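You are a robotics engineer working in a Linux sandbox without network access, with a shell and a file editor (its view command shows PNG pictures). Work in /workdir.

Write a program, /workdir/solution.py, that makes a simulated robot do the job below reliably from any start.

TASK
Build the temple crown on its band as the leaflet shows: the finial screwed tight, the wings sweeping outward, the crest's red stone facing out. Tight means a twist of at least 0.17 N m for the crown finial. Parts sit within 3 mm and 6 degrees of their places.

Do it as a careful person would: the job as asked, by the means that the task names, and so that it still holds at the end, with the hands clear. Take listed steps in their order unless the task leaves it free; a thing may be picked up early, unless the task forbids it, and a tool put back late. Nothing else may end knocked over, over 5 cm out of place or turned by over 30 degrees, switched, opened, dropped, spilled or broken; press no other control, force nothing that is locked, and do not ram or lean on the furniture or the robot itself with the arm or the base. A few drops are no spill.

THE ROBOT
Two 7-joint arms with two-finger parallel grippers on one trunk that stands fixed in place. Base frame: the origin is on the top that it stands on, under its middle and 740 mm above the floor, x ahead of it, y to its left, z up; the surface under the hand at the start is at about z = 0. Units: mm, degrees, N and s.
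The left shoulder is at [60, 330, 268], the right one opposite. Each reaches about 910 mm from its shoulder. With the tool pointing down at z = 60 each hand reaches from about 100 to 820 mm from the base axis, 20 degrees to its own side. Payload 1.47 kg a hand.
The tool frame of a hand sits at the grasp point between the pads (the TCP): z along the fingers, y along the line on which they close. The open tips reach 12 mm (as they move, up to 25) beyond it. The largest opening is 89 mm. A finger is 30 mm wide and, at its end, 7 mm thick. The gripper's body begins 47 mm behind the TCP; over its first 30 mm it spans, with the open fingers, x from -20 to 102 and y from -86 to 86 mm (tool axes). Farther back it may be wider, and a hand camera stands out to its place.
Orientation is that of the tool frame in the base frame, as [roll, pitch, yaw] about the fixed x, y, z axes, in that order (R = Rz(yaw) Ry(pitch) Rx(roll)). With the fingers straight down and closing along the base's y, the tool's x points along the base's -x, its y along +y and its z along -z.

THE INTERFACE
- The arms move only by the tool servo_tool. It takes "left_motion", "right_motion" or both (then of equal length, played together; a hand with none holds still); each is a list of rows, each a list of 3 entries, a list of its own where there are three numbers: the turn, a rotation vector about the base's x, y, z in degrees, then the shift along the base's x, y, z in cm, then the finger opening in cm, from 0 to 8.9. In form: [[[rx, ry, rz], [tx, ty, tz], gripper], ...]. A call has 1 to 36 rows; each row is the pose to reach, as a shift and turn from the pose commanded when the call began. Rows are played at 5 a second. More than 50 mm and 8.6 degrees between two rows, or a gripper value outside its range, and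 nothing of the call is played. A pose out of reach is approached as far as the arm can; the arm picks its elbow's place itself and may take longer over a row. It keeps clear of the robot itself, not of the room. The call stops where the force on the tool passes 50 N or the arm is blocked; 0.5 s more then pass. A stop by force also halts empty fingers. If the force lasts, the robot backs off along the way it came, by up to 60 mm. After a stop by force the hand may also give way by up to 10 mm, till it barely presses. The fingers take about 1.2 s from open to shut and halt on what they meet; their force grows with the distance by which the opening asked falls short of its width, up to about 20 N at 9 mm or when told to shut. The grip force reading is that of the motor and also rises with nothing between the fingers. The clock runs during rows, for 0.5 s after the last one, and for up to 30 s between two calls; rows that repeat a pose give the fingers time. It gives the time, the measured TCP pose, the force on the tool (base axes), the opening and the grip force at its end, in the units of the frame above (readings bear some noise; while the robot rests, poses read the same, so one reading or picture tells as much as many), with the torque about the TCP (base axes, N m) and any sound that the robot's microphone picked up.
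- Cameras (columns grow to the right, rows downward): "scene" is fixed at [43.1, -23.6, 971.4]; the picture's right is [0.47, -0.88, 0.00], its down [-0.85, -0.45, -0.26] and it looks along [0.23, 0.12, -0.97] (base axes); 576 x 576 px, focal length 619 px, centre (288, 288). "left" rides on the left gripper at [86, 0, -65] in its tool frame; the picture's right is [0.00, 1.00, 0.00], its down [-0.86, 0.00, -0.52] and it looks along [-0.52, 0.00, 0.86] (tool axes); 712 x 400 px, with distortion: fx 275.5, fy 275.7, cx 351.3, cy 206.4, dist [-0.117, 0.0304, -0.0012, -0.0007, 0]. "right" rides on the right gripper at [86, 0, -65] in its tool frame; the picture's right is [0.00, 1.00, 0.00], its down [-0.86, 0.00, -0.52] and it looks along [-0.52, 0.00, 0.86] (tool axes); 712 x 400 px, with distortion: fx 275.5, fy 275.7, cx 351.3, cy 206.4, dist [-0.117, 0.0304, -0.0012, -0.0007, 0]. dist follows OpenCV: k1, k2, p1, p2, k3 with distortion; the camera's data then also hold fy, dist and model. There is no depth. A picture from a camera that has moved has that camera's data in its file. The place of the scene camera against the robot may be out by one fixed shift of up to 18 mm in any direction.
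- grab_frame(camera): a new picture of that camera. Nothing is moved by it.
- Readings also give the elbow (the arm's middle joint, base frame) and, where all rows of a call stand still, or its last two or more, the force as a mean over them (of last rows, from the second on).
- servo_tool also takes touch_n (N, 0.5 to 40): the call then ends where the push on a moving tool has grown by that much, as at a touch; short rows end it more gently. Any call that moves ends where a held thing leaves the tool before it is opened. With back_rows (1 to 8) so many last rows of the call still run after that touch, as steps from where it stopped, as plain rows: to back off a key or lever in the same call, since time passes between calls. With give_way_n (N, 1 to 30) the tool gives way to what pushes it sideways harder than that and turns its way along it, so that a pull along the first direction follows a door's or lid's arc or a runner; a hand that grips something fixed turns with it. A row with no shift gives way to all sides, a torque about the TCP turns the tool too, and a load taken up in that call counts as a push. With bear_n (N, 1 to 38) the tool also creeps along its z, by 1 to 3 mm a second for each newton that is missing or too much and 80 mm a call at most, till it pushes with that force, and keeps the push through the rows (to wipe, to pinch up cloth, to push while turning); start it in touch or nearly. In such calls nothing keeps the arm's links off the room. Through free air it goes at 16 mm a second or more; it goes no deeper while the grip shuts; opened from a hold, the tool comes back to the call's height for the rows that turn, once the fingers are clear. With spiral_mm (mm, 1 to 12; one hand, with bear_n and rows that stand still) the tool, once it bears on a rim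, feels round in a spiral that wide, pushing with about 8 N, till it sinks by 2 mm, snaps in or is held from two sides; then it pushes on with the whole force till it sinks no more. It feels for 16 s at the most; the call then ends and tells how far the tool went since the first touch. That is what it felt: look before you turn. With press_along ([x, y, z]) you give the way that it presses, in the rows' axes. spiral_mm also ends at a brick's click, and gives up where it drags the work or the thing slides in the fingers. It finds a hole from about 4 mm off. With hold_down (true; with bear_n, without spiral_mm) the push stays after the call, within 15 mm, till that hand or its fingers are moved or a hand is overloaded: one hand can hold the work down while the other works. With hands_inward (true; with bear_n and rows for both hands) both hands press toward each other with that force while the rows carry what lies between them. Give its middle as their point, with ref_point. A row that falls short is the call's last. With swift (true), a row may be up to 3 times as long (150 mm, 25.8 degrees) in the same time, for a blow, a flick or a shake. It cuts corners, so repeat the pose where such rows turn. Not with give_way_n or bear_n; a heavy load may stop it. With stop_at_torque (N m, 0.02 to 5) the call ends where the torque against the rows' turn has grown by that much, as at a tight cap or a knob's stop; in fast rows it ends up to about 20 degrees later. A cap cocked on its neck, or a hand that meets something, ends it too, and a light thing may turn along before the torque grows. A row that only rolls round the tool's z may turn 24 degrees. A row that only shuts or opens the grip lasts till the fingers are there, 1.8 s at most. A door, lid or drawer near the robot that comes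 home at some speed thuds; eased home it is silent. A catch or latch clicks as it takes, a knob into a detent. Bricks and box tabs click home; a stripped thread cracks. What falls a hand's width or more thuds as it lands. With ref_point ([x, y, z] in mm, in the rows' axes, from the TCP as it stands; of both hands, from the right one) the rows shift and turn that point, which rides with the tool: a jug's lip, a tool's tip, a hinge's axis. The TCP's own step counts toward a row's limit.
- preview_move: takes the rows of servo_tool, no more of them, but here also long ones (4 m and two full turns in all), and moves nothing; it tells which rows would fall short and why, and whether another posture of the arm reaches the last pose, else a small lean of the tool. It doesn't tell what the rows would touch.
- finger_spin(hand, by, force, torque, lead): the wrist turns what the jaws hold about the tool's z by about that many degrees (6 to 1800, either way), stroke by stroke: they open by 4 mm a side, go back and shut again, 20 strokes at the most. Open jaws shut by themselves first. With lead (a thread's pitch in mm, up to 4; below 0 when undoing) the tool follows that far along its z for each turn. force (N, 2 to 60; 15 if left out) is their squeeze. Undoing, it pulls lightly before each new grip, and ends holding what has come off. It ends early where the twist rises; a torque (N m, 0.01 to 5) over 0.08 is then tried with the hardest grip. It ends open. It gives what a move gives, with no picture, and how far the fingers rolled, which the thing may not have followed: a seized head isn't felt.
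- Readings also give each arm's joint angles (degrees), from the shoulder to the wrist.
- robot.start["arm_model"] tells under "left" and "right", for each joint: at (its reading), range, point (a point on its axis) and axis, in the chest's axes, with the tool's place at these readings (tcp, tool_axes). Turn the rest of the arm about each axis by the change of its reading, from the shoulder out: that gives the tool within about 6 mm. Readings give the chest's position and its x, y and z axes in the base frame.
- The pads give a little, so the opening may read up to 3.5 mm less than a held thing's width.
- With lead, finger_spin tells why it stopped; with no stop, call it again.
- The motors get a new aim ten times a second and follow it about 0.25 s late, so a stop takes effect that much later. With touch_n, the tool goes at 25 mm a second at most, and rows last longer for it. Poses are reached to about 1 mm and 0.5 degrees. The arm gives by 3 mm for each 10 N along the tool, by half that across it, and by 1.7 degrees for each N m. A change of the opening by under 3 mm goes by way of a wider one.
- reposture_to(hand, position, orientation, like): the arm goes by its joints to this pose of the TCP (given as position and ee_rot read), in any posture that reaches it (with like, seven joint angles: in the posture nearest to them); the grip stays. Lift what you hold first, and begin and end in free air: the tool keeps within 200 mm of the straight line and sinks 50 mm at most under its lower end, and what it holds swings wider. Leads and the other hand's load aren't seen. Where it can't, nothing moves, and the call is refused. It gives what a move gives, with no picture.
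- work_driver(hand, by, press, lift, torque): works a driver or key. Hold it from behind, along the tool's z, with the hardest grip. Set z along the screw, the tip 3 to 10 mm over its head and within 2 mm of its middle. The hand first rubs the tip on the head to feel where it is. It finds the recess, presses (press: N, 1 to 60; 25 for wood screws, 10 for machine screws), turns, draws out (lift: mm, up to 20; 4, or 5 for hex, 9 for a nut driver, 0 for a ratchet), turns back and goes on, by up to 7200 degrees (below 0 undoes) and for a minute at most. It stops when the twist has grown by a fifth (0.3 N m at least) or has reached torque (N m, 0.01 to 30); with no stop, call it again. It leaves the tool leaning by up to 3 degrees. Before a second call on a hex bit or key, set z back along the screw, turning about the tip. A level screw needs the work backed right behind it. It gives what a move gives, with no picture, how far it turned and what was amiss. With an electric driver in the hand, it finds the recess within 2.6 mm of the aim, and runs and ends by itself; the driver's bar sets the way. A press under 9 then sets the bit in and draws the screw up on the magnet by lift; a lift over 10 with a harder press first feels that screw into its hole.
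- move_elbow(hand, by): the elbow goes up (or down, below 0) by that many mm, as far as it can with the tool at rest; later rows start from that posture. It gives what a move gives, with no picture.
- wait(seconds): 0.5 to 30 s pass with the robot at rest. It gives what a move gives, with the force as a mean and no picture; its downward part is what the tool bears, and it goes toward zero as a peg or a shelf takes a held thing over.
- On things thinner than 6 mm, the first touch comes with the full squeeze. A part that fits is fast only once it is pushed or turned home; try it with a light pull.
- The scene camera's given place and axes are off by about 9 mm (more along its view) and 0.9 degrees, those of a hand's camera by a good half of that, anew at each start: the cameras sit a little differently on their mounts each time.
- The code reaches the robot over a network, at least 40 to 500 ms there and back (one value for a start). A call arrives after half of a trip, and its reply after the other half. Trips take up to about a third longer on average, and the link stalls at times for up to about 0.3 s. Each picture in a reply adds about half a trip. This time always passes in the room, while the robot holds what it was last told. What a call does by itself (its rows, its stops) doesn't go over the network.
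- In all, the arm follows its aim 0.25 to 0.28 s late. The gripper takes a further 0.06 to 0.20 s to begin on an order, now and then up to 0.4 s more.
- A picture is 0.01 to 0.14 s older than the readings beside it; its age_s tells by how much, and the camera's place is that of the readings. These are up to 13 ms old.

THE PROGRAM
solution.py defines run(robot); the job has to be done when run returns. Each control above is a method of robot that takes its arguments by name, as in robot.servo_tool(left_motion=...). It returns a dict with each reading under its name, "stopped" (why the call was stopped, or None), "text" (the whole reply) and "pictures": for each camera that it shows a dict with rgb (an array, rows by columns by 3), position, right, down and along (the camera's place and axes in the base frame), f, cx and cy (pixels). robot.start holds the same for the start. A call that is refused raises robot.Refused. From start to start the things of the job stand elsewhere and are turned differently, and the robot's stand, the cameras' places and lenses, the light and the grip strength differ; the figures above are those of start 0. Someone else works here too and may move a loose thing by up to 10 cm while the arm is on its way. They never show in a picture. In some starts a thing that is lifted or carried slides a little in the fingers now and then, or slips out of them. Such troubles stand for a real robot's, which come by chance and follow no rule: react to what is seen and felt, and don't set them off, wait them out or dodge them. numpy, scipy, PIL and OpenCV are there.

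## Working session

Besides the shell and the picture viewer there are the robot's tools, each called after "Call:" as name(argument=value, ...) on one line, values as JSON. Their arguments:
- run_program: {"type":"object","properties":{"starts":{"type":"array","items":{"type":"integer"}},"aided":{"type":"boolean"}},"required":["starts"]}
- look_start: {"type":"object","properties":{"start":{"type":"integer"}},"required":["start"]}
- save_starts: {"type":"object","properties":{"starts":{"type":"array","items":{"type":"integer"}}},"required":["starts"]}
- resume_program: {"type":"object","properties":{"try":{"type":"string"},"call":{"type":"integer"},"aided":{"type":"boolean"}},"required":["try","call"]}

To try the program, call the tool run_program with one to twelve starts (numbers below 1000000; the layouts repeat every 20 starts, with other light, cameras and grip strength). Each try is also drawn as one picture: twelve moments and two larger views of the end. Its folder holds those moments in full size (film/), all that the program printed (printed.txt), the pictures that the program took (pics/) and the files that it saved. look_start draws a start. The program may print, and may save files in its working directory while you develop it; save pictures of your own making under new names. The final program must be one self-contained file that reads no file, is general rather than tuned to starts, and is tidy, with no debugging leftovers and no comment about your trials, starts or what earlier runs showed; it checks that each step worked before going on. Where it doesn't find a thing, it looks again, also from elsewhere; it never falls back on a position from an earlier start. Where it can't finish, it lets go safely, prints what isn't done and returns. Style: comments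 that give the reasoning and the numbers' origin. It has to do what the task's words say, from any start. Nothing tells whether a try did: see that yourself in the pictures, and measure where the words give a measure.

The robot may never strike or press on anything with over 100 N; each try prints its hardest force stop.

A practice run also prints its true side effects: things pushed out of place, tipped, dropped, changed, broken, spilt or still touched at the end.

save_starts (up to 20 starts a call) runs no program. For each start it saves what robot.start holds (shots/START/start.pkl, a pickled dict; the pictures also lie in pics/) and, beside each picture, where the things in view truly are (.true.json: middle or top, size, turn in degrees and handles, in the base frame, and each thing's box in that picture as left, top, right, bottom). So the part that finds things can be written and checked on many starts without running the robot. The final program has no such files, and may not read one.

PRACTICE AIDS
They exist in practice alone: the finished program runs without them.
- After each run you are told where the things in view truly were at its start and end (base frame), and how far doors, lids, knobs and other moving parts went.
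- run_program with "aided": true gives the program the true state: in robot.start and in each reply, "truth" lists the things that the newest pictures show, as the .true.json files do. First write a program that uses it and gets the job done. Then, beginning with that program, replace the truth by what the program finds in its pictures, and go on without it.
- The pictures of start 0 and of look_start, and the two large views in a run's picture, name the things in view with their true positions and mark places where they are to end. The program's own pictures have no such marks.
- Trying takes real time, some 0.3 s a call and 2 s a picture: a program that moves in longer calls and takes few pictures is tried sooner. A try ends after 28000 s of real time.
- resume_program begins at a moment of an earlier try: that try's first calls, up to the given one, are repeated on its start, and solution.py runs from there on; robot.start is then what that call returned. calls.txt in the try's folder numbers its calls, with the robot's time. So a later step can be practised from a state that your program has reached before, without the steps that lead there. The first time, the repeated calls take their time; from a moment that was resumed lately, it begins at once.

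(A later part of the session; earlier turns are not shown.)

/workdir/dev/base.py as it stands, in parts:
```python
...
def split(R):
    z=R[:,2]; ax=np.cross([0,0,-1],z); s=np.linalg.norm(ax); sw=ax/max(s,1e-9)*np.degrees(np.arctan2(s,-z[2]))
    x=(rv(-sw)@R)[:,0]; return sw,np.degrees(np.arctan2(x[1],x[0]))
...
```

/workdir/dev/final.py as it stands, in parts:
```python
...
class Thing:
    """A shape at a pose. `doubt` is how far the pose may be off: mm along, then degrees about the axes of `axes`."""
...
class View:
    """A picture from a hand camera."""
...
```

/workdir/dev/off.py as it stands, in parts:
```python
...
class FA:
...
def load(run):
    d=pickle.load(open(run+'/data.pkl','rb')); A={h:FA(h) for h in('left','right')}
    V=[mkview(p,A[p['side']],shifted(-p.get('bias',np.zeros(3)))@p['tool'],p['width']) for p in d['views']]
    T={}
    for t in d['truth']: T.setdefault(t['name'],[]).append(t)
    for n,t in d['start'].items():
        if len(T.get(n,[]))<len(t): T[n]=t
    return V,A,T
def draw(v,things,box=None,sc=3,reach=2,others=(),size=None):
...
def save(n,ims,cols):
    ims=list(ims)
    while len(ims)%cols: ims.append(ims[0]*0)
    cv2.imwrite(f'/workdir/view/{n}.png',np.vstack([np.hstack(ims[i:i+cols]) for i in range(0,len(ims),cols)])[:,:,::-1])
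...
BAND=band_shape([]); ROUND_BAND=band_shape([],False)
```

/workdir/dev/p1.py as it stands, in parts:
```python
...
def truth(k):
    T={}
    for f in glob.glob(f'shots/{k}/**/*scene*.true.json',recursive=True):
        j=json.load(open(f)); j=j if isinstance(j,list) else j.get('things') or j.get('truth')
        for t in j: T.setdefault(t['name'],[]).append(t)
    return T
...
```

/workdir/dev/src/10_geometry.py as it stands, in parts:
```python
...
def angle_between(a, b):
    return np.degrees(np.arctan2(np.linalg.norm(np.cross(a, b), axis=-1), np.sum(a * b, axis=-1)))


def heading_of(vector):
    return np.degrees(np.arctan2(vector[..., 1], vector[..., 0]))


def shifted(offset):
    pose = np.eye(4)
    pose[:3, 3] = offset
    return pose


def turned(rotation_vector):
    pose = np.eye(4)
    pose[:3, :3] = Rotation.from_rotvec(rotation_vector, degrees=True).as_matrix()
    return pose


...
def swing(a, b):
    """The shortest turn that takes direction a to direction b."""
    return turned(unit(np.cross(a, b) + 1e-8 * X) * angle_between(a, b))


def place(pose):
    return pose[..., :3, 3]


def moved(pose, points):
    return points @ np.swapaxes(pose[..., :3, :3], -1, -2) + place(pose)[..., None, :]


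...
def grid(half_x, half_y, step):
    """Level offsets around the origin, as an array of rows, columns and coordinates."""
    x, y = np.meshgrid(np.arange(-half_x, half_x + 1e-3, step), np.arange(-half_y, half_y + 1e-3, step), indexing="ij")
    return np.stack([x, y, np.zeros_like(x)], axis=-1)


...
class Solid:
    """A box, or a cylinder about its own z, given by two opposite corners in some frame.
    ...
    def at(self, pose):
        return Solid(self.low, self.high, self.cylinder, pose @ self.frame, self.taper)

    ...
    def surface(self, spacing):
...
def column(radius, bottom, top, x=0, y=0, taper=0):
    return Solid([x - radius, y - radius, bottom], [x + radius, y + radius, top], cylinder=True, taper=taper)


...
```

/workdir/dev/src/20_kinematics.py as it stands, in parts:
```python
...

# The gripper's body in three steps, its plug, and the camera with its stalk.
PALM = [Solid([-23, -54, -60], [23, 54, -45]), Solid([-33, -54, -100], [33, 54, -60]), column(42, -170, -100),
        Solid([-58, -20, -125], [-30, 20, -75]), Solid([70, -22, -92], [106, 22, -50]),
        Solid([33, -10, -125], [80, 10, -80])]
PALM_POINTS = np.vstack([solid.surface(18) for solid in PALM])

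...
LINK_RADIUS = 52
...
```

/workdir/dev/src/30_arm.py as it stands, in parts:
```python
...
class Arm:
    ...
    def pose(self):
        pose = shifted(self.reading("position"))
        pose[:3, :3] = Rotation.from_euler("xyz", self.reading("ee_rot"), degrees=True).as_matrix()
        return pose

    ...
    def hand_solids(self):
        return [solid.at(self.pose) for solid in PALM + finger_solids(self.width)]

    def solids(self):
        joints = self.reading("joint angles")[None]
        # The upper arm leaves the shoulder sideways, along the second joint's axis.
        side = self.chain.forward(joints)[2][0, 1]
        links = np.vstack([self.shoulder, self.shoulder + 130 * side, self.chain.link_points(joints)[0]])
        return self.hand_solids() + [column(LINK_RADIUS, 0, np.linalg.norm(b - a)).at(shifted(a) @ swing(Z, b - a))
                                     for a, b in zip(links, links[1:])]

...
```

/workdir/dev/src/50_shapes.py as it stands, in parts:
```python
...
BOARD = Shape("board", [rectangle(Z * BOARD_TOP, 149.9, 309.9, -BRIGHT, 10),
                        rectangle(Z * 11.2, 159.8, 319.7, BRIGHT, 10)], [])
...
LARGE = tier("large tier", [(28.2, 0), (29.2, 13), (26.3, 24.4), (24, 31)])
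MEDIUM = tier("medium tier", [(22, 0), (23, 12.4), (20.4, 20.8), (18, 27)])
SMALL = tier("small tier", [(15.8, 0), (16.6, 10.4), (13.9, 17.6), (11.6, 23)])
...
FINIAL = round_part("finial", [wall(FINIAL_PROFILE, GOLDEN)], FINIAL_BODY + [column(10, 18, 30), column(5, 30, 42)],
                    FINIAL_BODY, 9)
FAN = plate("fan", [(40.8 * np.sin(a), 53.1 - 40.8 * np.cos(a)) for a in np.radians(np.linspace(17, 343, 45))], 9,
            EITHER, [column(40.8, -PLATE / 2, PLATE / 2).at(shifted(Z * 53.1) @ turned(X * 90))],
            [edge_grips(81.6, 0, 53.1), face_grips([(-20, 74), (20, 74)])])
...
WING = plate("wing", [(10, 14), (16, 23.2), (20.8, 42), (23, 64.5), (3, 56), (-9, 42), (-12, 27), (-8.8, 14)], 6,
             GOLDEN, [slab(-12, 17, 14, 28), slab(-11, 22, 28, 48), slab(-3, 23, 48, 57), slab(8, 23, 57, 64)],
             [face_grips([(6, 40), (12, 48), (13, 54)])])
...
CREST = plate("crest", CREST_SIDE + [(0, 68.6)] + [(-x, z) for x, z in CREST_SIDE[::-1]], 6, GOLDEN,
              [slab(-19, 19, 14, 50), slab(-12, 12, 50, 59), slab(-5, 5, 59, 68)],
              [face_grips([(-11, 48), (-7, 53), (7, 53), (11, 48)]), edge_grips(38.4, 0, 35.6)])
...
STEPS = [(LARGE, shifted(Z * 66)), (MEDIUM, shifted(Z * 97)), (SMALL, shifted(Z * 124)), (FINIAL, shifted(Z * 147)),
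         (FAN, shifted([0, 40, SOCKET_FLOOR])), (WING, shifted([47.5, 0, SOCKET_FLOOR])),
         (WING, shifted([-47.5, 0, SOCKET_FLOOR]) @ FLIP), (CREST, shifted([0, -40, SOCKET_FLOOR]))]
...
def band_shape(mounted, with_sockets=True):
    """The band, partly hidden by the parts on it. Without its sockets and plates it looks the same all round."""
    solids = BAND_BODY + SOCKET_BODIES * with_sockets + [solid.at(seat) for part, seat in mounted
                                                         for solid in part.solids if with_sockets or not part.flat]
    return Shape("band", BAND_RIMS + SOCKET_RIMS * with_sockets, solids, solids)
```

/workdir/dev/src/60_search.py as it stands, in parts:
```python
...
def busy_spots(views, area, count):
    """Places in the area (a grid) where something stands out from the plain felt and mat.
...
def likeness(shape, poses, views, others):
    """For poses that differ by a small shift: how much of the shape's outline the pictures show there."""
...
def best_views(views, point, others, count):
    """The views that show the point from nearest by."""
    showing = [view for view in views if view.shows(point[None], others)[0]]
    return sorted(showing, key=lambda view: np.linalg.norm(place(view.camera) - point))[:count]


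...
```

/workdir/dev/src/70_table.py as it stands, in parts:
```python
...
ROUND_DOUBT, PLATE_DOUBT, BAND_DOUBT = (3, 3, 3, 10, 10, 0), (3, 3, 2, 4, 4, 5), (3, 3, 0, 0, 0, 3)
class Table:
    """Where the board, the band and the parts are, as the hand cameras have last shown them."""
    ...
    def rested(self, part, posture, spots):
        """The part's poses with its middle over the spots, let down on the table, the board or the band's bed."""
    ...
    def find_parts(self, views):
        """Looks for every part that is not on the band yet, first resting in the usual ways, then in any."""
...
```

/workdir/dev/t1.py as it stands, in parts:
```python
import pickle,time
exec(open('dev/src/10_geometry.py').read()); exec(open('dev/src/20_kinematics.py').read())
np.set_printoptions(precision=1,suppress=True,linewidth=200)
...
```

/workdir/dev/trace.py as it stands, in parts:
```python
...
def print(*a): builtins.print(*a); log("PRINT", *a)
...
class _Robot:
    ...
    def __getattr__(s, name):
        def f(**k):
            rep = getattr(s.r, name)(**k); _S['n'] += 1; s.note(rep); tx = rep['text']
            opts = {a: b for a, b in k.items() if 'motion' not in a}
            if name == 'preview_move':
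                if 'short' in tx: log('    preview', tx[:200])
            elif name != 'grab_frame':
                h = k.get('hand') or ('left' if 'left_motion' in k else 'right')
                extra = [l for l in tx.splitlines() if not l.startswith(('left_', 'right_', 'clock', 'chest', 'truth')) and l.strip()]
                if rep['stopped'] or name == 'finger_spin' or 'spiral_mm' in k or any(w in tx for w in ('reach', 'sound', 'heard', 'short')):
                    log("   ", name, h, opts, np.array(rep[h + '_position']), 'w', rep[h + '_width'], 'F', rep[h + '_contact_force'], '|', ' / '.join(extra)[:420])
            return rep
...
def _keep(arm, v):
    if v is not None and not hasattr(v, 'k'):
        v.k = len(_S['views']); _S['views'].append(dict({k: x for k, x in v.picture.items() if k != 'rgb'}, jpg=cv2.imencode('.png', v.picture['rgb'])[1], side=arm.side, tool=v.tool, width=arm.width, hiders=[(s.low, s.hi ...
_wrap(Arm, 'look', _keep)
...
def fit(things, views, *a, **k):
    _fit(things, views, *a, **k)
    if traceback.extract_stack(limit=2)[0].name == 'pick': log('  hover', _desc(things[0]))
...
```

```bash
cd /workdir; cut -c1-260 runs/015_start7/log.txt | head -70
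```

```text
  2     8    1     move_elbow left {'hand': 'left', 'by': 250} [229.6 769.6 289.7] w 88.7 F [-0.5, 0.5, 0.0] | left hand out of reach, approached as far as the arm can: row 1
  5    17    1     move_elbow right {'hand': 'right', 'by': 250} [ 230.  -770.6  289.2] w 88.9 F [0.2, -0.9, 0.6] | right hand out of reach, approached as far as the arm can: row 1
 11    26    1     move_elbow right {'hand': 'right', 'by': 250} [276.5 -68.8 263.7] w 88.9 F [-0.7, 0.8, -0.7] | right hand out of reach, approached as far as the arm can: row 1
 18    41    2     move_elbow right {'hand': 'right', 'by': 250} [ 230.2 -769.5  290.6] w 88.9 F [0.0, 0.1, -0.7] | right hand out of reach, approached as far as the arm can: row 1
 23    50    3     move_elbow left {'hand': 'left', 'by': 250} [276.5  71.  262.2] w 88.7 F [0.7, -0.6, 0.2] | left hand out of reach, approached as far as the arm can: row 1
 30    67    8     move_elbow left {'hand': 'left', 'by': 250} [217.  -35.8 203.7] w 88.7 F [0.0, 0.2, 0.6] | left hand out of reach, approached as far as the arm can: row 1
 48   103   10     move_elbow right {'hand': 'right', 'by': 250} [ 264.4 -102.   202.6] w 88.9 F [0.0, 0.6, -0.2] | right hand out of reach, approached as far as the arm can: row 1
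 62   124   16 band [260.  -49.9  85. ] tilt 0 yaw -90 sup 0.80 | err [-0.   0.1  0. ] true tilt 0 yaw -90.0 board [320.1 -50.1  -0. ] 0.86 [array([-1.4, -4.6,  1.2, -0.2,  0.8, -0.2]), array([-2. , -1.8, 13.7,  0.5, -0.1,  0.4])]
 70   153   17     move_elbow right {'hand': 'right', 'by': 250} [ 229.9 -770.3  290.6] w 88.9 F [0.2, 0.0, -0.4] | right hand out of reach, approached as far as the arm can: row 1
 70   153   17 find_parts views [0, 1, 2, 3, 4, 5, 6, 7, 8, 9, 10, 11, 12, 13, 14, 15, 16, 17]
 70   153   17   at seat None
 70   153  116   found large tier [444.8 -58.1  28. ] tilt 0 yaw 0 sup 0.75 | err [-0.2 -0.1  0. ] true tilt 0 yaw 45.0
 70   153  116   found medium tier [136.4 100.7  13.5] tilt 2 yaw 0 sup 0.63 | err [-0.6 -0.3 -0.5] true tilt 0 yaw 62.0
 70   153  116   found small tier [352.1  63.2  23.7] tilt 1 yaw -0 sup 0.72 | err [ 0.1  0.2 -0.3] true tilt 0 yaw 156.0
 70   153  116   found finial [163.  236.1  33.3] tilt 1 yaw 0 sup 0.60 | err [-0.   0.1  0.3] true tilt 0 yaw -48.0
 70   153  116   found wing [ 274.8 -305.2   45.8] tilt 0 yaw -90 sup 0.59 | err [-0.2 -0.2 -0.2] true tilt 0 yaw -90.0
 70   153  116   found wing [ 275.  -204.9   45.5] tilt 0 yaw -90 sup 0.56 | err [-0.   0.1 -0.5] true tilt 0 yaw -90.0
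 70   153  116   found crest [ 195.  -250.2   46.8] tilt 1 yaw -90 sup 0.60 | err [ 0.  -0.2 -1.2] true tilt 0 yaw -90.0
 72   153  117 PLAN large tier left 18.4 w58 grip [-2.3  0.  29. ] z [0.64, -0.0, -0.77] x [0.77, 0.0, 0.64] tool [442.8 -56.9  41.5] heading -30 [  36.   24.    8.  124. -126.   13.  135.]
 74   190  118     move_elbow left {'hand': 'left', 'by': 250} [443.2 -57.5  90.4] w 88.7 F [-0.1, 0.2, 0.0] | left hand out of reach, approached as far as the arm can: row 1
 76   191  118   hover large tier [444.4 -57.8  28.1] tilt 0 yaw 0 sup 0.71 | err [-0.6  0.2  0.1] true tilt 0 yaw 45.0
 84   201  118   picked w 58.0 view 18
 88   206  118   held view 19 foot moved [-0.2  0.1  0.6] turn [ 0.2 -0.2  0.1] large tier [260.1 -50.8 197.6] tilt 0 yaw -90 sup 0.71 | err [ 0.1  0.2 -0.4] true tilt 1 yaw -15.0
 89   206  118   refit True [19] band [260.3 -49.7  85. ] tilt 0 yaw -90 sup 0.91 | err [0.3 0.3 0. ] true tilt 0 yaw -90.0
 95   217  118     servo_tool left {'touch_n': 8} [261.1 -47.   95.4] w 58.0 F [-0.6, -0.7, 1.0] | left joints allow a turn about the tool's z of: [40.0, -300.0] / stopped in row 18 (left hand): the force on the tool changed by as much as was asked; the comman
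 95   217  118   inserted off [ 0.4 -0.2  0.1] F [-0.6 -0.7  1. ] [  86.   -2.  -26.  150.  102.   19. -127.]
107   239  119   refit True [20, 21, 22] band [260.  -49.9  85. ] tilt 0 yaw -90 sup 0.65 | err [-0.   0.1  0. ] true tilt 0 yaw -90.0
107   239  119   at seat ('large tier [260.7 -50.3  81.8] tilt 0 yaw -90 sup 0.64 | err [-0.3 -0.3 -0.2] true tilt 0 yaw -16.0', 'off', array([0.3, 0.7, 0.3]))
109   246  119     move_elbow left {'hand': 'left', 'by': 250} [228.9 769.1 289.8] w 88.8 F [0.1, 0.1, 0.9] | left hand out of reach, approached as far as the arm can: row 1
111   246  121 PLAN medium tier right 20.4 w46 grip [ 0.   0.  25.7] z [0.0, -0.0, -1.0] x [1.0, 0.0, 0.0] tool [136.8 100.6  25.7] heading 0 [ 79.  16.   1. 136.   4.  29.  76.]
113   256  121     move_elbow right {'hand': 'right', 'by': 250} [138.1 101.3  72.2] w 88.9 F [-0.9, 0.4, -0.1] | right hand out of reach, approached as far as the arm can: row 1
115   258  121   hover medium tier [136.2 100.8  13.8] tilt 1 yaw -0 sup 0.61 | err [-0.8 -0.2 -0.2] true tilt 0 yaw 62.0
127   271  121   picked w 45.0 view 23
130   277  121     move_elbow right {'hand': 'right', 'by': 250} [258.8 -49.5 206.6] w 45.0 F [-0.3, 0.3, -0.2] | right hand out of reach, approached as far as the arm can: row 1
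132   278  121   held view 24 foot moved [ 0.5  0.  -0.5] turn [ 0.1  1.3 -0. ] medium tier [258.8 -50.6 195.2] tilt 1 yaw -90 sup 0.59 | err [-0.2  0.4  0.2] true tilt 1 yaw -28.0
133   278  121   refit True [24] band [260.  -49.9  85. ] tilt 0 yaw -90 sup 0.81 | err [0.  0.1 0. ] true tilt 0 yaw -90.0
137   286  121     servo_tool right {'touch_n': 8} [260.4 -47.9 122.6] w 45.0 F [-0.8, -1.3, 0.6] | right joints allow a turn about the tool's z of: [80.0, -360.0] / stopped in row 12 (right hand): the force on the tool changed by as much as was asked; the com
137   286  121   inserted off [0.4 1.  0.5] F [-0.8 -1.3  0.6] [ 27. -17.  28. 152.  12.  43. 135.]
149   305  122   refit True [25, 26, 27] band [260. -50.  85.] tilt 0 yaw -90 sup 0.74 | err [-0.  0.  0.] true tilt 0 yaw -90.0
149   305  122   at seat ('medium tier [260.3 -49.3 111.1] tilt 0 yaw -90 sup 0.76 | err [ 0.3 -0.3  0.1] true tilt 0 yaw -28.0', 'off', array([-0.7,  0.2,  0.6]))
151   313  122     move_elbow right {'hand': 'right', 'by': 250} [ 229.5 -769.7  290.3] w 88.7 F [0.7, -0.1, -0.2] | right hand out of reach, approached as far as the arm can: row 1
153   313  124 PLAN small tier left 21.2 w33 grip [ 0.  0. 27.] z [0.0, -0.0, -1.0] x [1.0, 0.0, 0.0] tool [352.   62.8  39.1] heading 75 [ 43.   8.  -0. 144.  -3.  29. 120.]
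155   322  124     move_elbow left {'hand': 'left', 'by': 250} [352.2  62.3  80.7] w 88.8 F [-0.2, -0.4, -0.3] | left hand out of reach, approached as far as the arm can: row 1
157   322  124   hover small tier [352.2  63.1  23.8] tilt 1 yaw -0 sup 0.64 | err [ 0.2  0.1 -0.2] true tilt 0 yaw 156.0
171   337  124   picked w 32.8 view 28
174   345  124     move_elbow left {'hand': 'left', 'by': 250} [260.2 -50.  210.9] w 32.8 F [-0.1, -0.1, 0.4] | left hand out of reach, approached as far as the arm can: row 1
176   346  124   held view 29 foot moved [-0.8  0.2  0.8] turn [ 0.2 -1.1 -0. ] small tier [260.  -49.  194.2] tilt 1 yaw -90 sup 0.60 | err [0.  1.  0.2] true tilt 1 yaw -9.0
177   346  125   refit True [29] band [260.2 -50.   85. ] tilt 0 yaw -90 sup 0.82 | err [0.2 0.  0. ] true tilt 0 yaw -90.0
180   352  125     servo_tool left {'touch_n': 8} [260.4 -50.4 151.6] w 32.8 F [-1.4, 0.5, 0.9] | left joints allow a turn about the tool's z of: [140.0, -200.0] / stopped in row 6 (left hand): the force on the tool changed by as much as was asked; the command
180   352  125   inserted off [-0.1  0.  -0.5] F [-1.4  0.5  0.9] [ 34.  -3.  28. 133.   3.  48. -30.]
192   373  125   refit True [30, 31, 32] band [259.9 -49.9  85. ] tilt 0 yaw -90 sup 0.78 | err [-0.1  0.1  0. ] true tilt 0 yaw -90.0
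192   373  125   at seat ('small tier [260.1 -50.6 135.8] tilt 1 yaw -90 sup 0.71 | err [ 0.1  0.4 -0.2] true tilt 0 yaw -9.0', 'off', array([0.6, 0.1, 0.3]))
194   380  125     move_elbow left {'hand': 'left', 'by': 250} [230.1 769.  289.8] w 88.6 F [-0.1, -0.4, -0.3] | left hand out of reach, approached as far as the arm can: row 1
196   380  127 PLAN finial right 17.8 w24 grip [ 0.3  0.  32.1] z [-0.5, -0.0, -0.87] x [0.87, 0.0, -0.5] tool [163.1 235.6  44.4] heading -75 [ 68.  28.  15. 122.  61.   7.  95.]
199   392  128     move_elbow right {'hand': 'right', 'by': 250} [163.7 236.2 103.4] w 88.7 F [-1.2, 1.0, 0.0] | right hand out of reach, approached as far as the arm can: row 1
201   393  128   hover finial [162.9 236.5  33.3] tilt 1 yaw 0 sup 0.70 | err [-0.1  0.5  0.3] true tilt 0 yaw -48.0
216   409  128   picked w 24.6 view 33
220   415  129   held view 34 foot moved [-7.1  0.2  8.7] turn [-0.2  4.1  0.1] finial [251.1 -41.4 199.8] tilt 4 yaw -45 sup 0.32 | err [-8.9  8.6 -4.2] true tilt 1 yaw -18.0
221   415  129   refit True [34] band [260.  -50.2  85. ] tilt 0 yaw -90 sup 0.69 | err [-0.  -0.2  0. ] true tilt 0 yaw -90.0
223   419  129     servo_tool right {'touch_n': 4} [269.6 -59.6 189.5] w 24.6 F [-0.2, -0.7, 0.1] | right joints allow a turn about the tool's z of: [120.0, -240.0] / stopped in row 6 (right hand): the force on the tool changed by as much as was asked; the com
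223   419  129   inserted off [ 0.2 -0.1  1.1] F [-0.2 -0.7  0.1] [ 17. -18.  15. 144.  41.  69.  54.]
224   420  129     servo_tool right {} [269.6 -59.6 189.5] w 33.9 F [0.5, -0.3, -0.4] | right joints allow a turn about the tool's z of: [120.0, -240.0] / heard: thud
227   425  130     move_elbow right {'hand': 'right', 'by': 250} [ 299.9 -108.2  234.1] w 33.9 F [0.3, 0.9, -0.9] | right hand out of reach, approached as far as the arm can: row 1
236   438  130   refit True [35, 36, 37] band [260.1 -50.   85. ] tilt 0 yaw -90 sup 0.72 | err [0.1 0.  0. ] true tilt 0 yaw -90.0
236   438  130   at seat None
236   438  130 TROUBLE in check_seat the finial is not to be seen on the band
236   438  130 PRINT finial: the finial is not to be seen on the band
239   448  131     move_elbow right {'hand': 'right', 'by': 250} [ 230.1 -769.9  291.7] w 88.8 F [-0.2, -0.4, 0.4] | right hand out of reach, approached as far as the arm can: row 1
251   472  132     move_elbow right {'hand': 'right', 'by': 250} [ 230.1 -771.1  289.2] w 88.8 F [0.5, 0.5, -0.1] | right hand out of reach, approached as far as the arm can: row 1
256   480  132     move_elbow left {'hand': 'left', 'by': 250} [279.   64.5 263.6] w 88.6 F [-0.2, 0.7, -0.2] | left hand out of reach, approached as far as the arm can: row 1
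```

View /workdir/runs/015_start7/film.png

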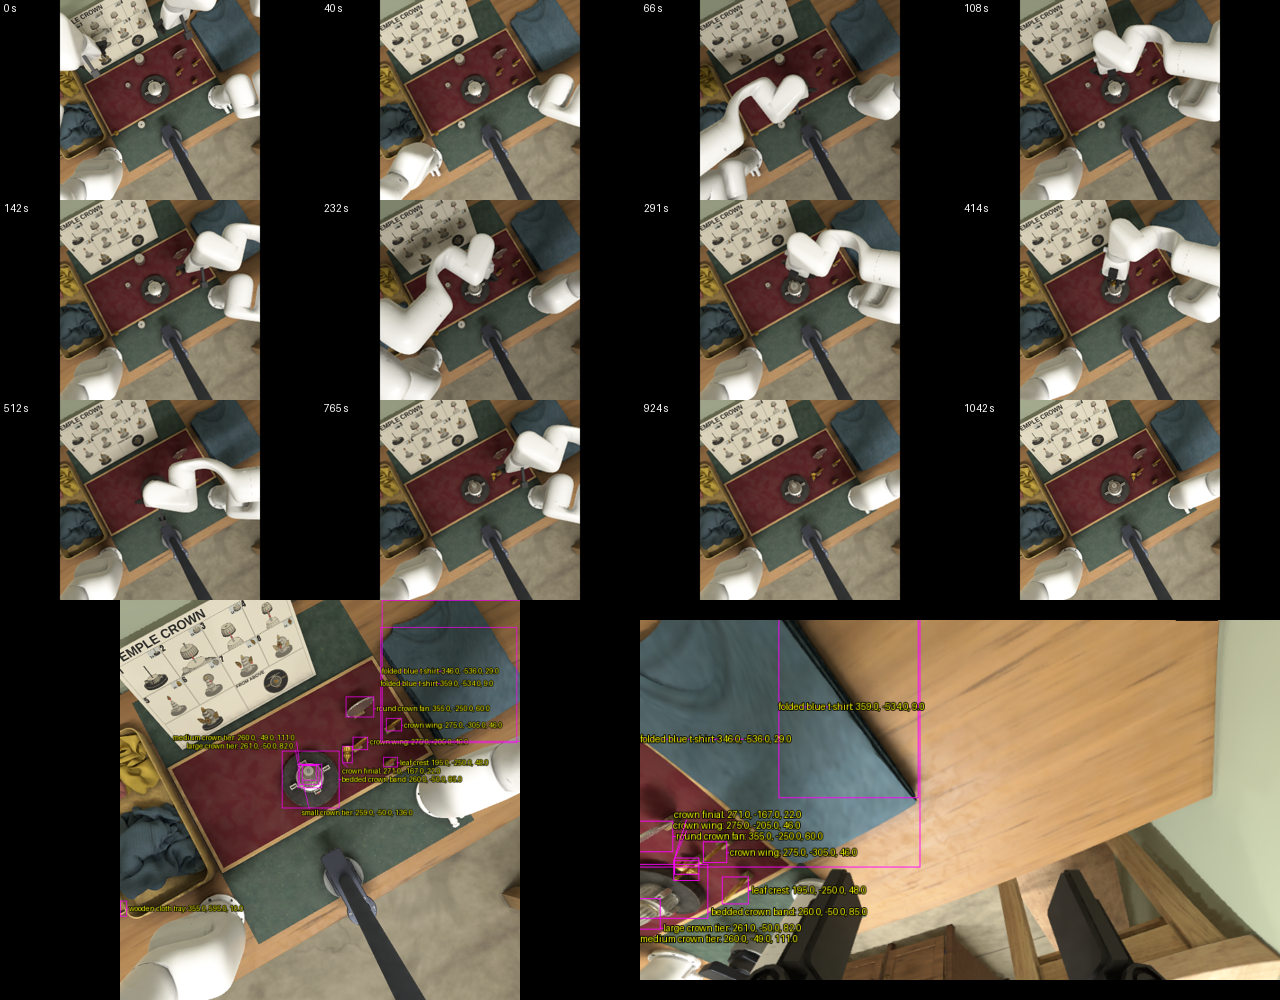

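```bash
cd /workdir; python3 - <<'E'
p='/workdir/dev/trace.py'; s=open(p).read()
s=s.replace("            elif name != 'grab_frame':\n","            elif name not in ('grab_frame', 'move_elbow'):\n")
s=s.replace("extra = [l for l in tx.splitlines() if not l.startswith(('left_', 'right_', 'clock', 'chest', 'truth')) and l.strip()]","extra = [l.replace('the force on the tool changed by as much as was asked; the commanded pose is now the measured one', 'touch') for l in tx.splitlines() if not l.startswith(('left_', 'right_', 'clock', 'chest', 'truth')) and l.strip() and 'joints allow' not in l]")
s=s.replace("n=_S['n'], truth=dict(_S['truth'])))","n=_S['n'], truth=dict(_S['truth']), held=(arm.part.name, arm.held.copy(), arm.grips.width) if arm.part else None, other=(arm.partner.part.name, arm.partner.held.copy(), arm.partner.pose) if arm.partner.part else None))")
open(p,'w').write(s)
E
cat >> dev/off.py <<'E'
NM={'large crown tier':LARGE,'medium crown tier':MEDIUM,'small crown tier':SMALL,'crown finial':FINIAL,'round crown fan':FAN,'crown wing':WING,'leaf crest':CREST}
def trace(run):
    d=pickle.load(open(f'/workdir/runs/{run}/trace.pkl','rb')); A={h:FA(h) for h in('left','right')}
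    for h in A: A[h].mount_error=d['mounts'][h]; A[h].shoulder=np.array([60,330 if h=='left' else -330,268.]); A[h].column=column(52,0,330,*A[h].shoulder[:2])
    V=[]
    for p in d['views']:
        p['rgb']=cv2.imdecode(p['jpg'],1); v=View(p,A[p['side']],p['tool'],[Solid(*h) for h in p['hiders']]); v.truth=p['truth']; V.append(v)
    tb=Table(list(A.values())); tb.board=Thing(BOARD,d['board']); tb.band=Thing(BAND,d['band']) if d['band'] is not None else None
    return V,tb
def tpose(t):
    p=NM[t['name']]; return shifted(t['centre'])@turned(Z*t['yaw'])@shifted(-p.middle)
E
cut -c1-230 runs/015_start12/log.txt | grep -v move_elbow | grep "band \[\|hover fin\|hover small\|find_parts\|TROUBLE\|found f\|PLAN fin" | head -32
cat > /tmp/h1.py <<'E'
exec(open('/workdir/dev/off.py').read())
V,tb=trace('015_start7'); ims=[]
for k in (33,34):
    t=V[k].truth['crown finial'][0]; ims+= [draw(V[k],[],(t['centre'],50),size=480)]
V,tb=trace('015_start12'); print(len(V))
ks=[k for k,v in enumerate(V) if v.tool[2,3]<150]; print(ks)
for k in ks[-2:]:
    t=V[k].truth['crown finial'][0]; ims+= [draw(V[k],[Thing(FINIAL,tpose(t))],(t['centre'],50),size=480)]
save('f1',ims,2)
E
python3 /tmp/h1.py
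```

```text
 68   146   15 TROUBLE in find_band the band does not show clearly
129   284   28 TROUBLE in find_band the band does not show clearly
190   416   37 band [221.9 -73.   85. ] tilt 0 yaw 104 sup 0.79 | err [-0.1  0.   0. ] true tilt 0 yaw 104.0 board [319.9 -50.2  -0. ] 0.82 [array([ 2.5, -1.3, -8.8,  0.1,  0.5, -0.1]), array([ 2.5,  6.1, -0.8, -0.5, -0.2,  0.1])]
199   448   38 find_parts views [32, 33, 34, 35, 36, 37, 38, 39, 40, 41, 42, 43, 44, 45, 46, 47, 48, 49]
199   448   61   found finial [426.7 154.5  33.5] tilt 2 yaw 0 sup 0.58 | err [-0.3 -0.5  0.5] true tilt 0 yaw -88.0
199   448   61   found fan [ 354.9 -250.2   59.9] tilt 2 yaw -90 sup 0.65 | err [-0.1 -0.2 -0.1] true tilt 0 yaw -90.0
228   512   65   refit True [51] band [222.5 -72.9  85. ] tilt 0 yaw 104 sup 0.94 | err [0.5 0.1 0. ] true tilt 0 yaw 104.0
248   553   67   refit True [52, 53, 54] band [221.9 -73.   85. ] tilt 0 yaw 104 sup 0.60 | err [-0.1 -0.   0. ] true tilt 0 yaw 104.0
270   591   69   refit True [56] band [222.3 -73.5  85. ] tilt 0 yaw 104 sup 0.75 | err [ 0.3 -0.5  0. ] true tilt 0 yaw 104.0
295   640   71   refit True [57, 58, 59] band [221.9 -73.2  85. ] tilt 0 yaw 104 sup 0.70 | err [-0.1 -0.2  0. ] true tilt 0 yaw 104.0
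302   658   72   hover small tier [412.  -42.1  23.9] tilt 0 yaw 0 sup 0.00 | err [-0.  -0.1 -0.1] true tilt 0 yaw -118.0
302   658   72 TROUBLE in pick the small tier is no longer where it was
330   714   74   refit True [61, 62, 63, 64, 65, 66] band [222.1 -73.   85. ] tilt 0 yaw 104 sup 0.74 | err [ 0.1 -0.   0. ] true tilt 0 yaw 104.0
350   769   75 find_parts views [61, 62, 63, 64, 65, 66, 67, 68, 69, 70, 71]
350   769  122   found finial [357.7 189.3  33.2] tilt 1 yaw -0 sup 0.54 | err [-0.3 -0.7  0.2] true tilt 0 yaw -106.0
350   769  122   found fan [ 354.2 -249.    58.9] tilt 1 yaw 90 sup 0.74 | err [-0.8  1.  -1.1] true tilt 0 yaw -90.0
356   808  123   hover small tier [412.1 -42.1  24.1] tilt 0 yaw 0 sup 0.71 | err [ 0.1 -0.1  0.1] true tilt 0 yaw -118.0
375   831  124   refit True [73] band [221.8 -73.2  85. ] tilt 0 yaw 104 sup 0.77 | err [-0.2 -0.2  0. ] true tilt 0 yaw 104.0
393   867  125   refit True [74, 75, 76] band [222.  -73.3  85. ] tilt 0 yaw 104 sup 0.72 | err [ 0.  -0.3 -0. ] true tilt 0 yaw 104.0
402   875  128 PLAN finial right 21.6 w24 grip [-5.3  0.  30.7] z [-0.26, -0.0, -0.97] x [0.97, 0.0, -0.26] tool [352.5 187.9  42.9] heading 15 [56. 45.  2. 82.  9. 64. 37.]
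405   888  128   hover finial [357.7 189.3  33.2] tilt 1 yaw -0 sup 0.00 | err [-0.3 -0.7  0.2] true tilt 0 yaw -106.0
405   888  128 TROUBLE in pick the finial is no longer where it was
432   945  130   refit True [78, 79, 80, 81, 82, 83] band [222.  -72.9  85. ] tilt 0 yaw 104 sup 0.69 | err [0.  0.1 0. ] true tilt 0 yaw 104.0
452   998  132 find_parts views [78, 79, 80, 81, 82, 83, 84, 85, 86, 87, 88]
452   998  211   found fan [ 272.  -236.3   59. ] tilt 1 yaw 87 sup 0.65 | err [-83.   13.7  -1. ] true tilt 0 yaw -90.0
452   998  211   found finial [355.4 186.9  36.5] tilt 17 yaw -119 sup 0.50 | err [-2.6 -3.1  3.5] true tilt 0 yaw -106.0
455   998  213 PLAN finial left 22.8 w24 grip [-5.3  0.  30.7] z [-0.26, -0.0, -0.97] x [0.97, 0.0, -0.26] tool [348.5 183.5  44.4] heading 17 [ 29.  -1.   0. 153. -10.  35.  55.]
459  1036  213   hover finial [355.8 186.8  36.5] tilt 17 yaw -119 sup 0.37 | err [-2.2 -3.2  3.5] true tilt 0 yaw -106.0
459  1036  213 TROUBLE in pick the finial is no longer where it was
487  1091  214   refit True [90, 91, 92, 93, 94, 95] band [222.2 -72.9  85. ] tilt 0 yaw 104 sup 0.74 | err [ 0.2  0.1 -0. ] true tilt 0 yaw 104.0
507  1146  216 find_parts views [90, 91, 92, 93, 94, 95, 96, 97, 98, 99, 100]
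507  1146  251   found finial [357.7 189.3  33.4] tilt 2 yaw -0 sup 0.59 | err [-0.3 -0.7  0.4] true tilt 0 yaw -106.0
138
[50, 55, 60, 72, 77, 89, 101, 113, 125, 137]
```

View /workdir/view/f1.png

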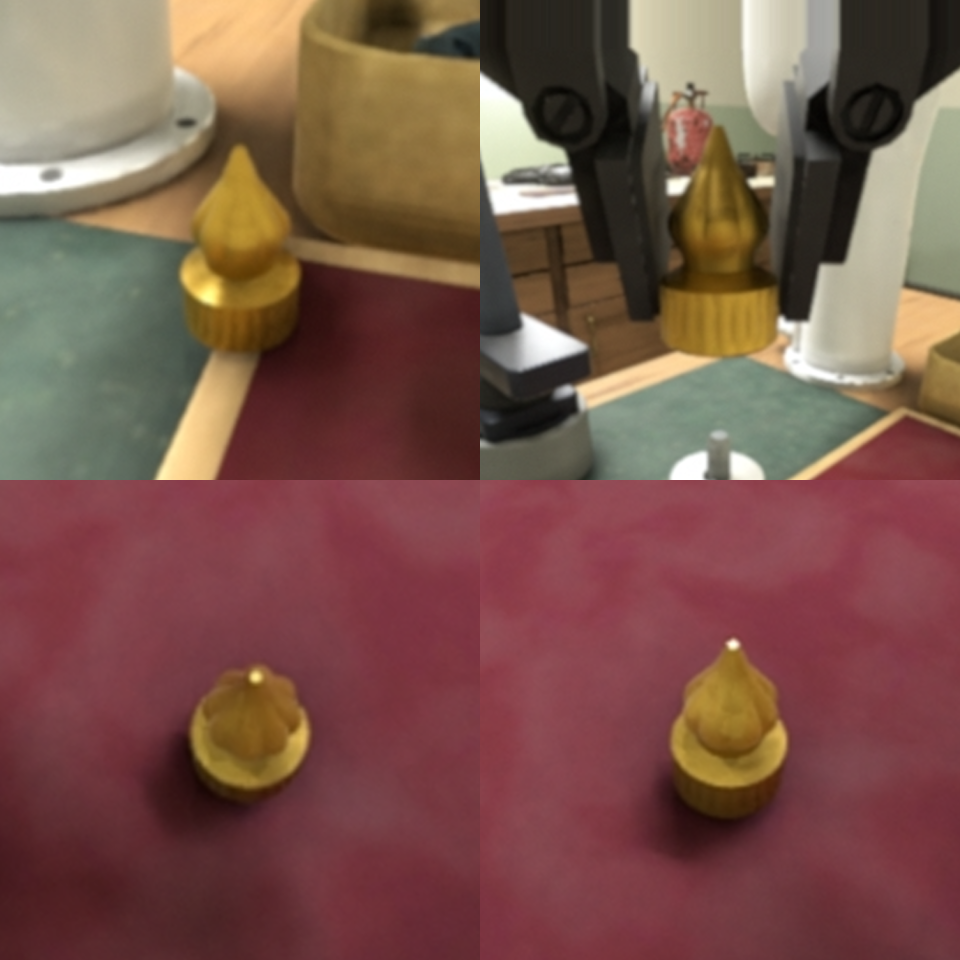

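```bash
cd /workdir; python3 - <<'E'
p='dev/src/20_kinematics.py'; s=open(p).read()
s=s.replace('''PALM = [Solid([-23, -54, -60], [23, 54, -45]), Solid([-33, -54, -100], [33, 54, -60]), column(42, -170, -100),
        Solid([-58, -20, -125], [-30, 20, -75]), Solid([70, -22, -92], [106, 22, -50]),
        Solid([33, -10, -125], [80, 10, -80])]
PALM_POINTS = np.vstack([solid.surface(18) for solid in PALM])''','''PALM = [Solid([-23, -54, -60], [23, 54, -45]), Solid([-33, -54, -100], [33, 54, -60]), column(42, -170, -100),
        Solid([-58, -20, -125], [-30, 20, -75])]
CAMERA_BODY = [Solid([70, -22, -92], [106, 22, -50]), Solid([33, -10, -125], [80, 10, -80])]
PALM_POINTS = np.vstack([solid.surface(18) for solid in PALM + CAMERA_BODY])''').replace("# The gripper's body in three steps, its plug, and the camera with its stalk.","# The gripper's body in three steps and its plug; the camera and its stalk.")
open(p,'w').write(s)
p='dev/src/30_arm.py'; s=open(p).read()
s=s.replace('''        return self.hand_solids() + [column(LINK_RADIUS, 0, np.linalg.norm(b - a)).at(shifted(a) @ swing(Z, b - a))
                                     for a, b in zip(links, links[1:])]''','''        return (self.hand_solids() + [solid.at(self.pose) for solid in CAMERA_BODY]
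                + [column(LINK_RADIUS, 0, np.linalg.norm(b - a)).at(shifted(a) @ swing(Z, b - a))
                   for a, b in zip(links, links[1:])])''')
open(p,'w').write(s)
p='dev/off.py'; s=open(p).read()
s=s.replace("[Solid(*h) for h in p['hiders']]","[Solid(*h) for k,h in enumerate(p['hiders']) if not (run<'016' and k in (4,5))]")
open(p,'w').write(s)
E
cat > /tmp/h2.py <<'E'
exec(open('/workdir/dev/off.py').read())
def desc(t,T):
    c=moved(t.pose,t.shape.middle)[0]; q=min(T[[n for n in NM if NM[n] is t.shape][0]],key=lambda q:np.linalg.norm(q['centre']-c))
    return '%s err %s tilt %.0f yaw %.0f sup %.2f'%(t.shape.name,(c-q['centre']).round(1),angle_between(t.pose[:3,2],Z),heading_of(t.pose[:3,0]),t.support)
if __name__=='__main__':
  run,a,b,m=sys.argv[1],int(sys.argv[2]),int(sys.argv[3]),int(sys.argv[4])
  V,tb=trace(run); tb.mounted=STEPS[:m]; tb.band.shape=band_shape(tb.mounted); t0=time.time()
  tb.find_parts(V[a:b]); print(run,time.time()-t0)
  for t in tb.loose: print('  ',desc(t,V[b-1].truth))
E
(python3 /tmp/h2.py 015_start7 0 18 0 > /tmp/a.txt & python3 /tmp/h2.py 015_start12 78 89 3 > /tmp/b.txt; wait); cat /tmp/a.txt /tmp/b.txt
```

```text
015_start7 91.7672176361084
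   large tier err [-0.2 -0.1  0. ] tilt 0 yaw 0 sup 0.75
   medium tier err [-0.6 -0.3 -0.5] tilt 2 yaw 0 sup 0.63
   small tier err [ 0.1  0.2 -0.3] tilt 1 yaw -0 sup 0.72
   finial err [-0.   0.1  0.3] tilt 1 yaw 0 sup 0.60
   wing err [-0.2 -0.2 -0.2] tilt 0 yaw -90 sup 0.59
   wing err [-0.   0.1 -0.5] tilt 0 yaw -90 sup 0.56
   crest err [ 0.  -0.2 -1.2] tilt 1 yaw -90 sup 0.60
015_start12 141.58585357666016
   wing err [-1.4  1.2 -0.9] tilt 0 yaw -89 sup 0.55
   crest err [-0.6  1.4 -2.4] tilt 1 yaw -90 sup 0.52
   finial err [-2.3 -3.4  3.6] tilt 16 yaw -119 sup 0.45
```

```bash
cd /workdir; cat > /tmp/h3.py <<'E'
exec(open('/tmp/h2.py').read().split("if __name__")[0])
V,tb=trace('015_start7'); views=V[:18]; T=V[17].truth
t=T['round crown fan'][0]; th=Thing(FAN,tpose(t),PLATE_DOUBT); others=tb.band.solids()
area = moved(tb.board.pose, grid(240, 350, 2.5) + [-25, 0, 25])
spots = busy_spots([view for view in views if place(view.camera)[2] > 300], area, 50); print(len(spots),np.array(spots)[:,:2].round().tolist())
sp=min(spots,key=lambda s:np.linalg.norm(s[:2]-t['centre'][:2])); near=best_views(views,sp+Z*12,others,5); print(sp,[views.index(v) for v in near])
fit([th],near,(4,3,2,1.5),others=others); print(desc(th,T))
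for post in FAN.postures[0]:
    P=tb.rested(FAN,post,grid(24,24,3)+sp); s=likeness(FAN,P,near,others); print(s.max(),place(P[s.argmax()]))
save('f1',[draw(v,[Thing(FAN,tpose(t))],(t['centre'],90),size=400) for v in near+[V[16]]],3)
E
python3 /tmp/h3.py
```

```text
50 [[172.0, 240.0], [353.0, 57.0], [535.0, 85.0], [535.0, -100.0], [465.0, 255.0], [463.0, -348.0], [265.0, -0.0], [278.0, -343.0], [458.0, -30.0], [278.0, -290.0], [275.0, -188.0], [273.0, -105.0], [463.0, -88.0], [143.0, 95.0], [433.0, -50.0], [178.0, -353.0], [525.0, 115.0], [160.0, 212.0], [290.0, -55.0], [200.0, -235.0], [288.0, -215.0], [363.0, -228.0], [270.0, -30.0], [235.0, -58.0], [148.0, -343.0], [213.0, -263.0], [265.0, -370.0], [123.0, -313.0], [150.0, 125.0], [248.0, -338.0], [142.0, 245.0], [368.0, -335.0], [158.0, 67.0], [193.0, -398.0], [150.0, 300.0], [520.0, -73.0], [320.0, -50.0], [160.0, 270.0], [243.0, -95.0], [295.0, -315.0], [295.0, -85.0], [483.0, -400.0], [470.0, -58.0], [80.0, -5.0], [353.0, 87.0], [208.0, -45.0], [490.0, -360.0], [240.0, -28.0], [202.0, 242.0], [120.0, 300.0]]
[ 362.66 -227.59   25.  ] [16, 12, 9, 7, 17]
fan err [0.  0.3 0.3] tilt 1 yaw -90 sup 0.60
0.15880537059628466 [ 356.66 -236.59   12.  ]
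0.49270873215601996 [ 353.66 -251.59   12.  ]
0.1702057669946186 [ 347.66 -236.59   12.  ]
0.49332914674810113 [ 353.66 -251.59   12.  ]
```

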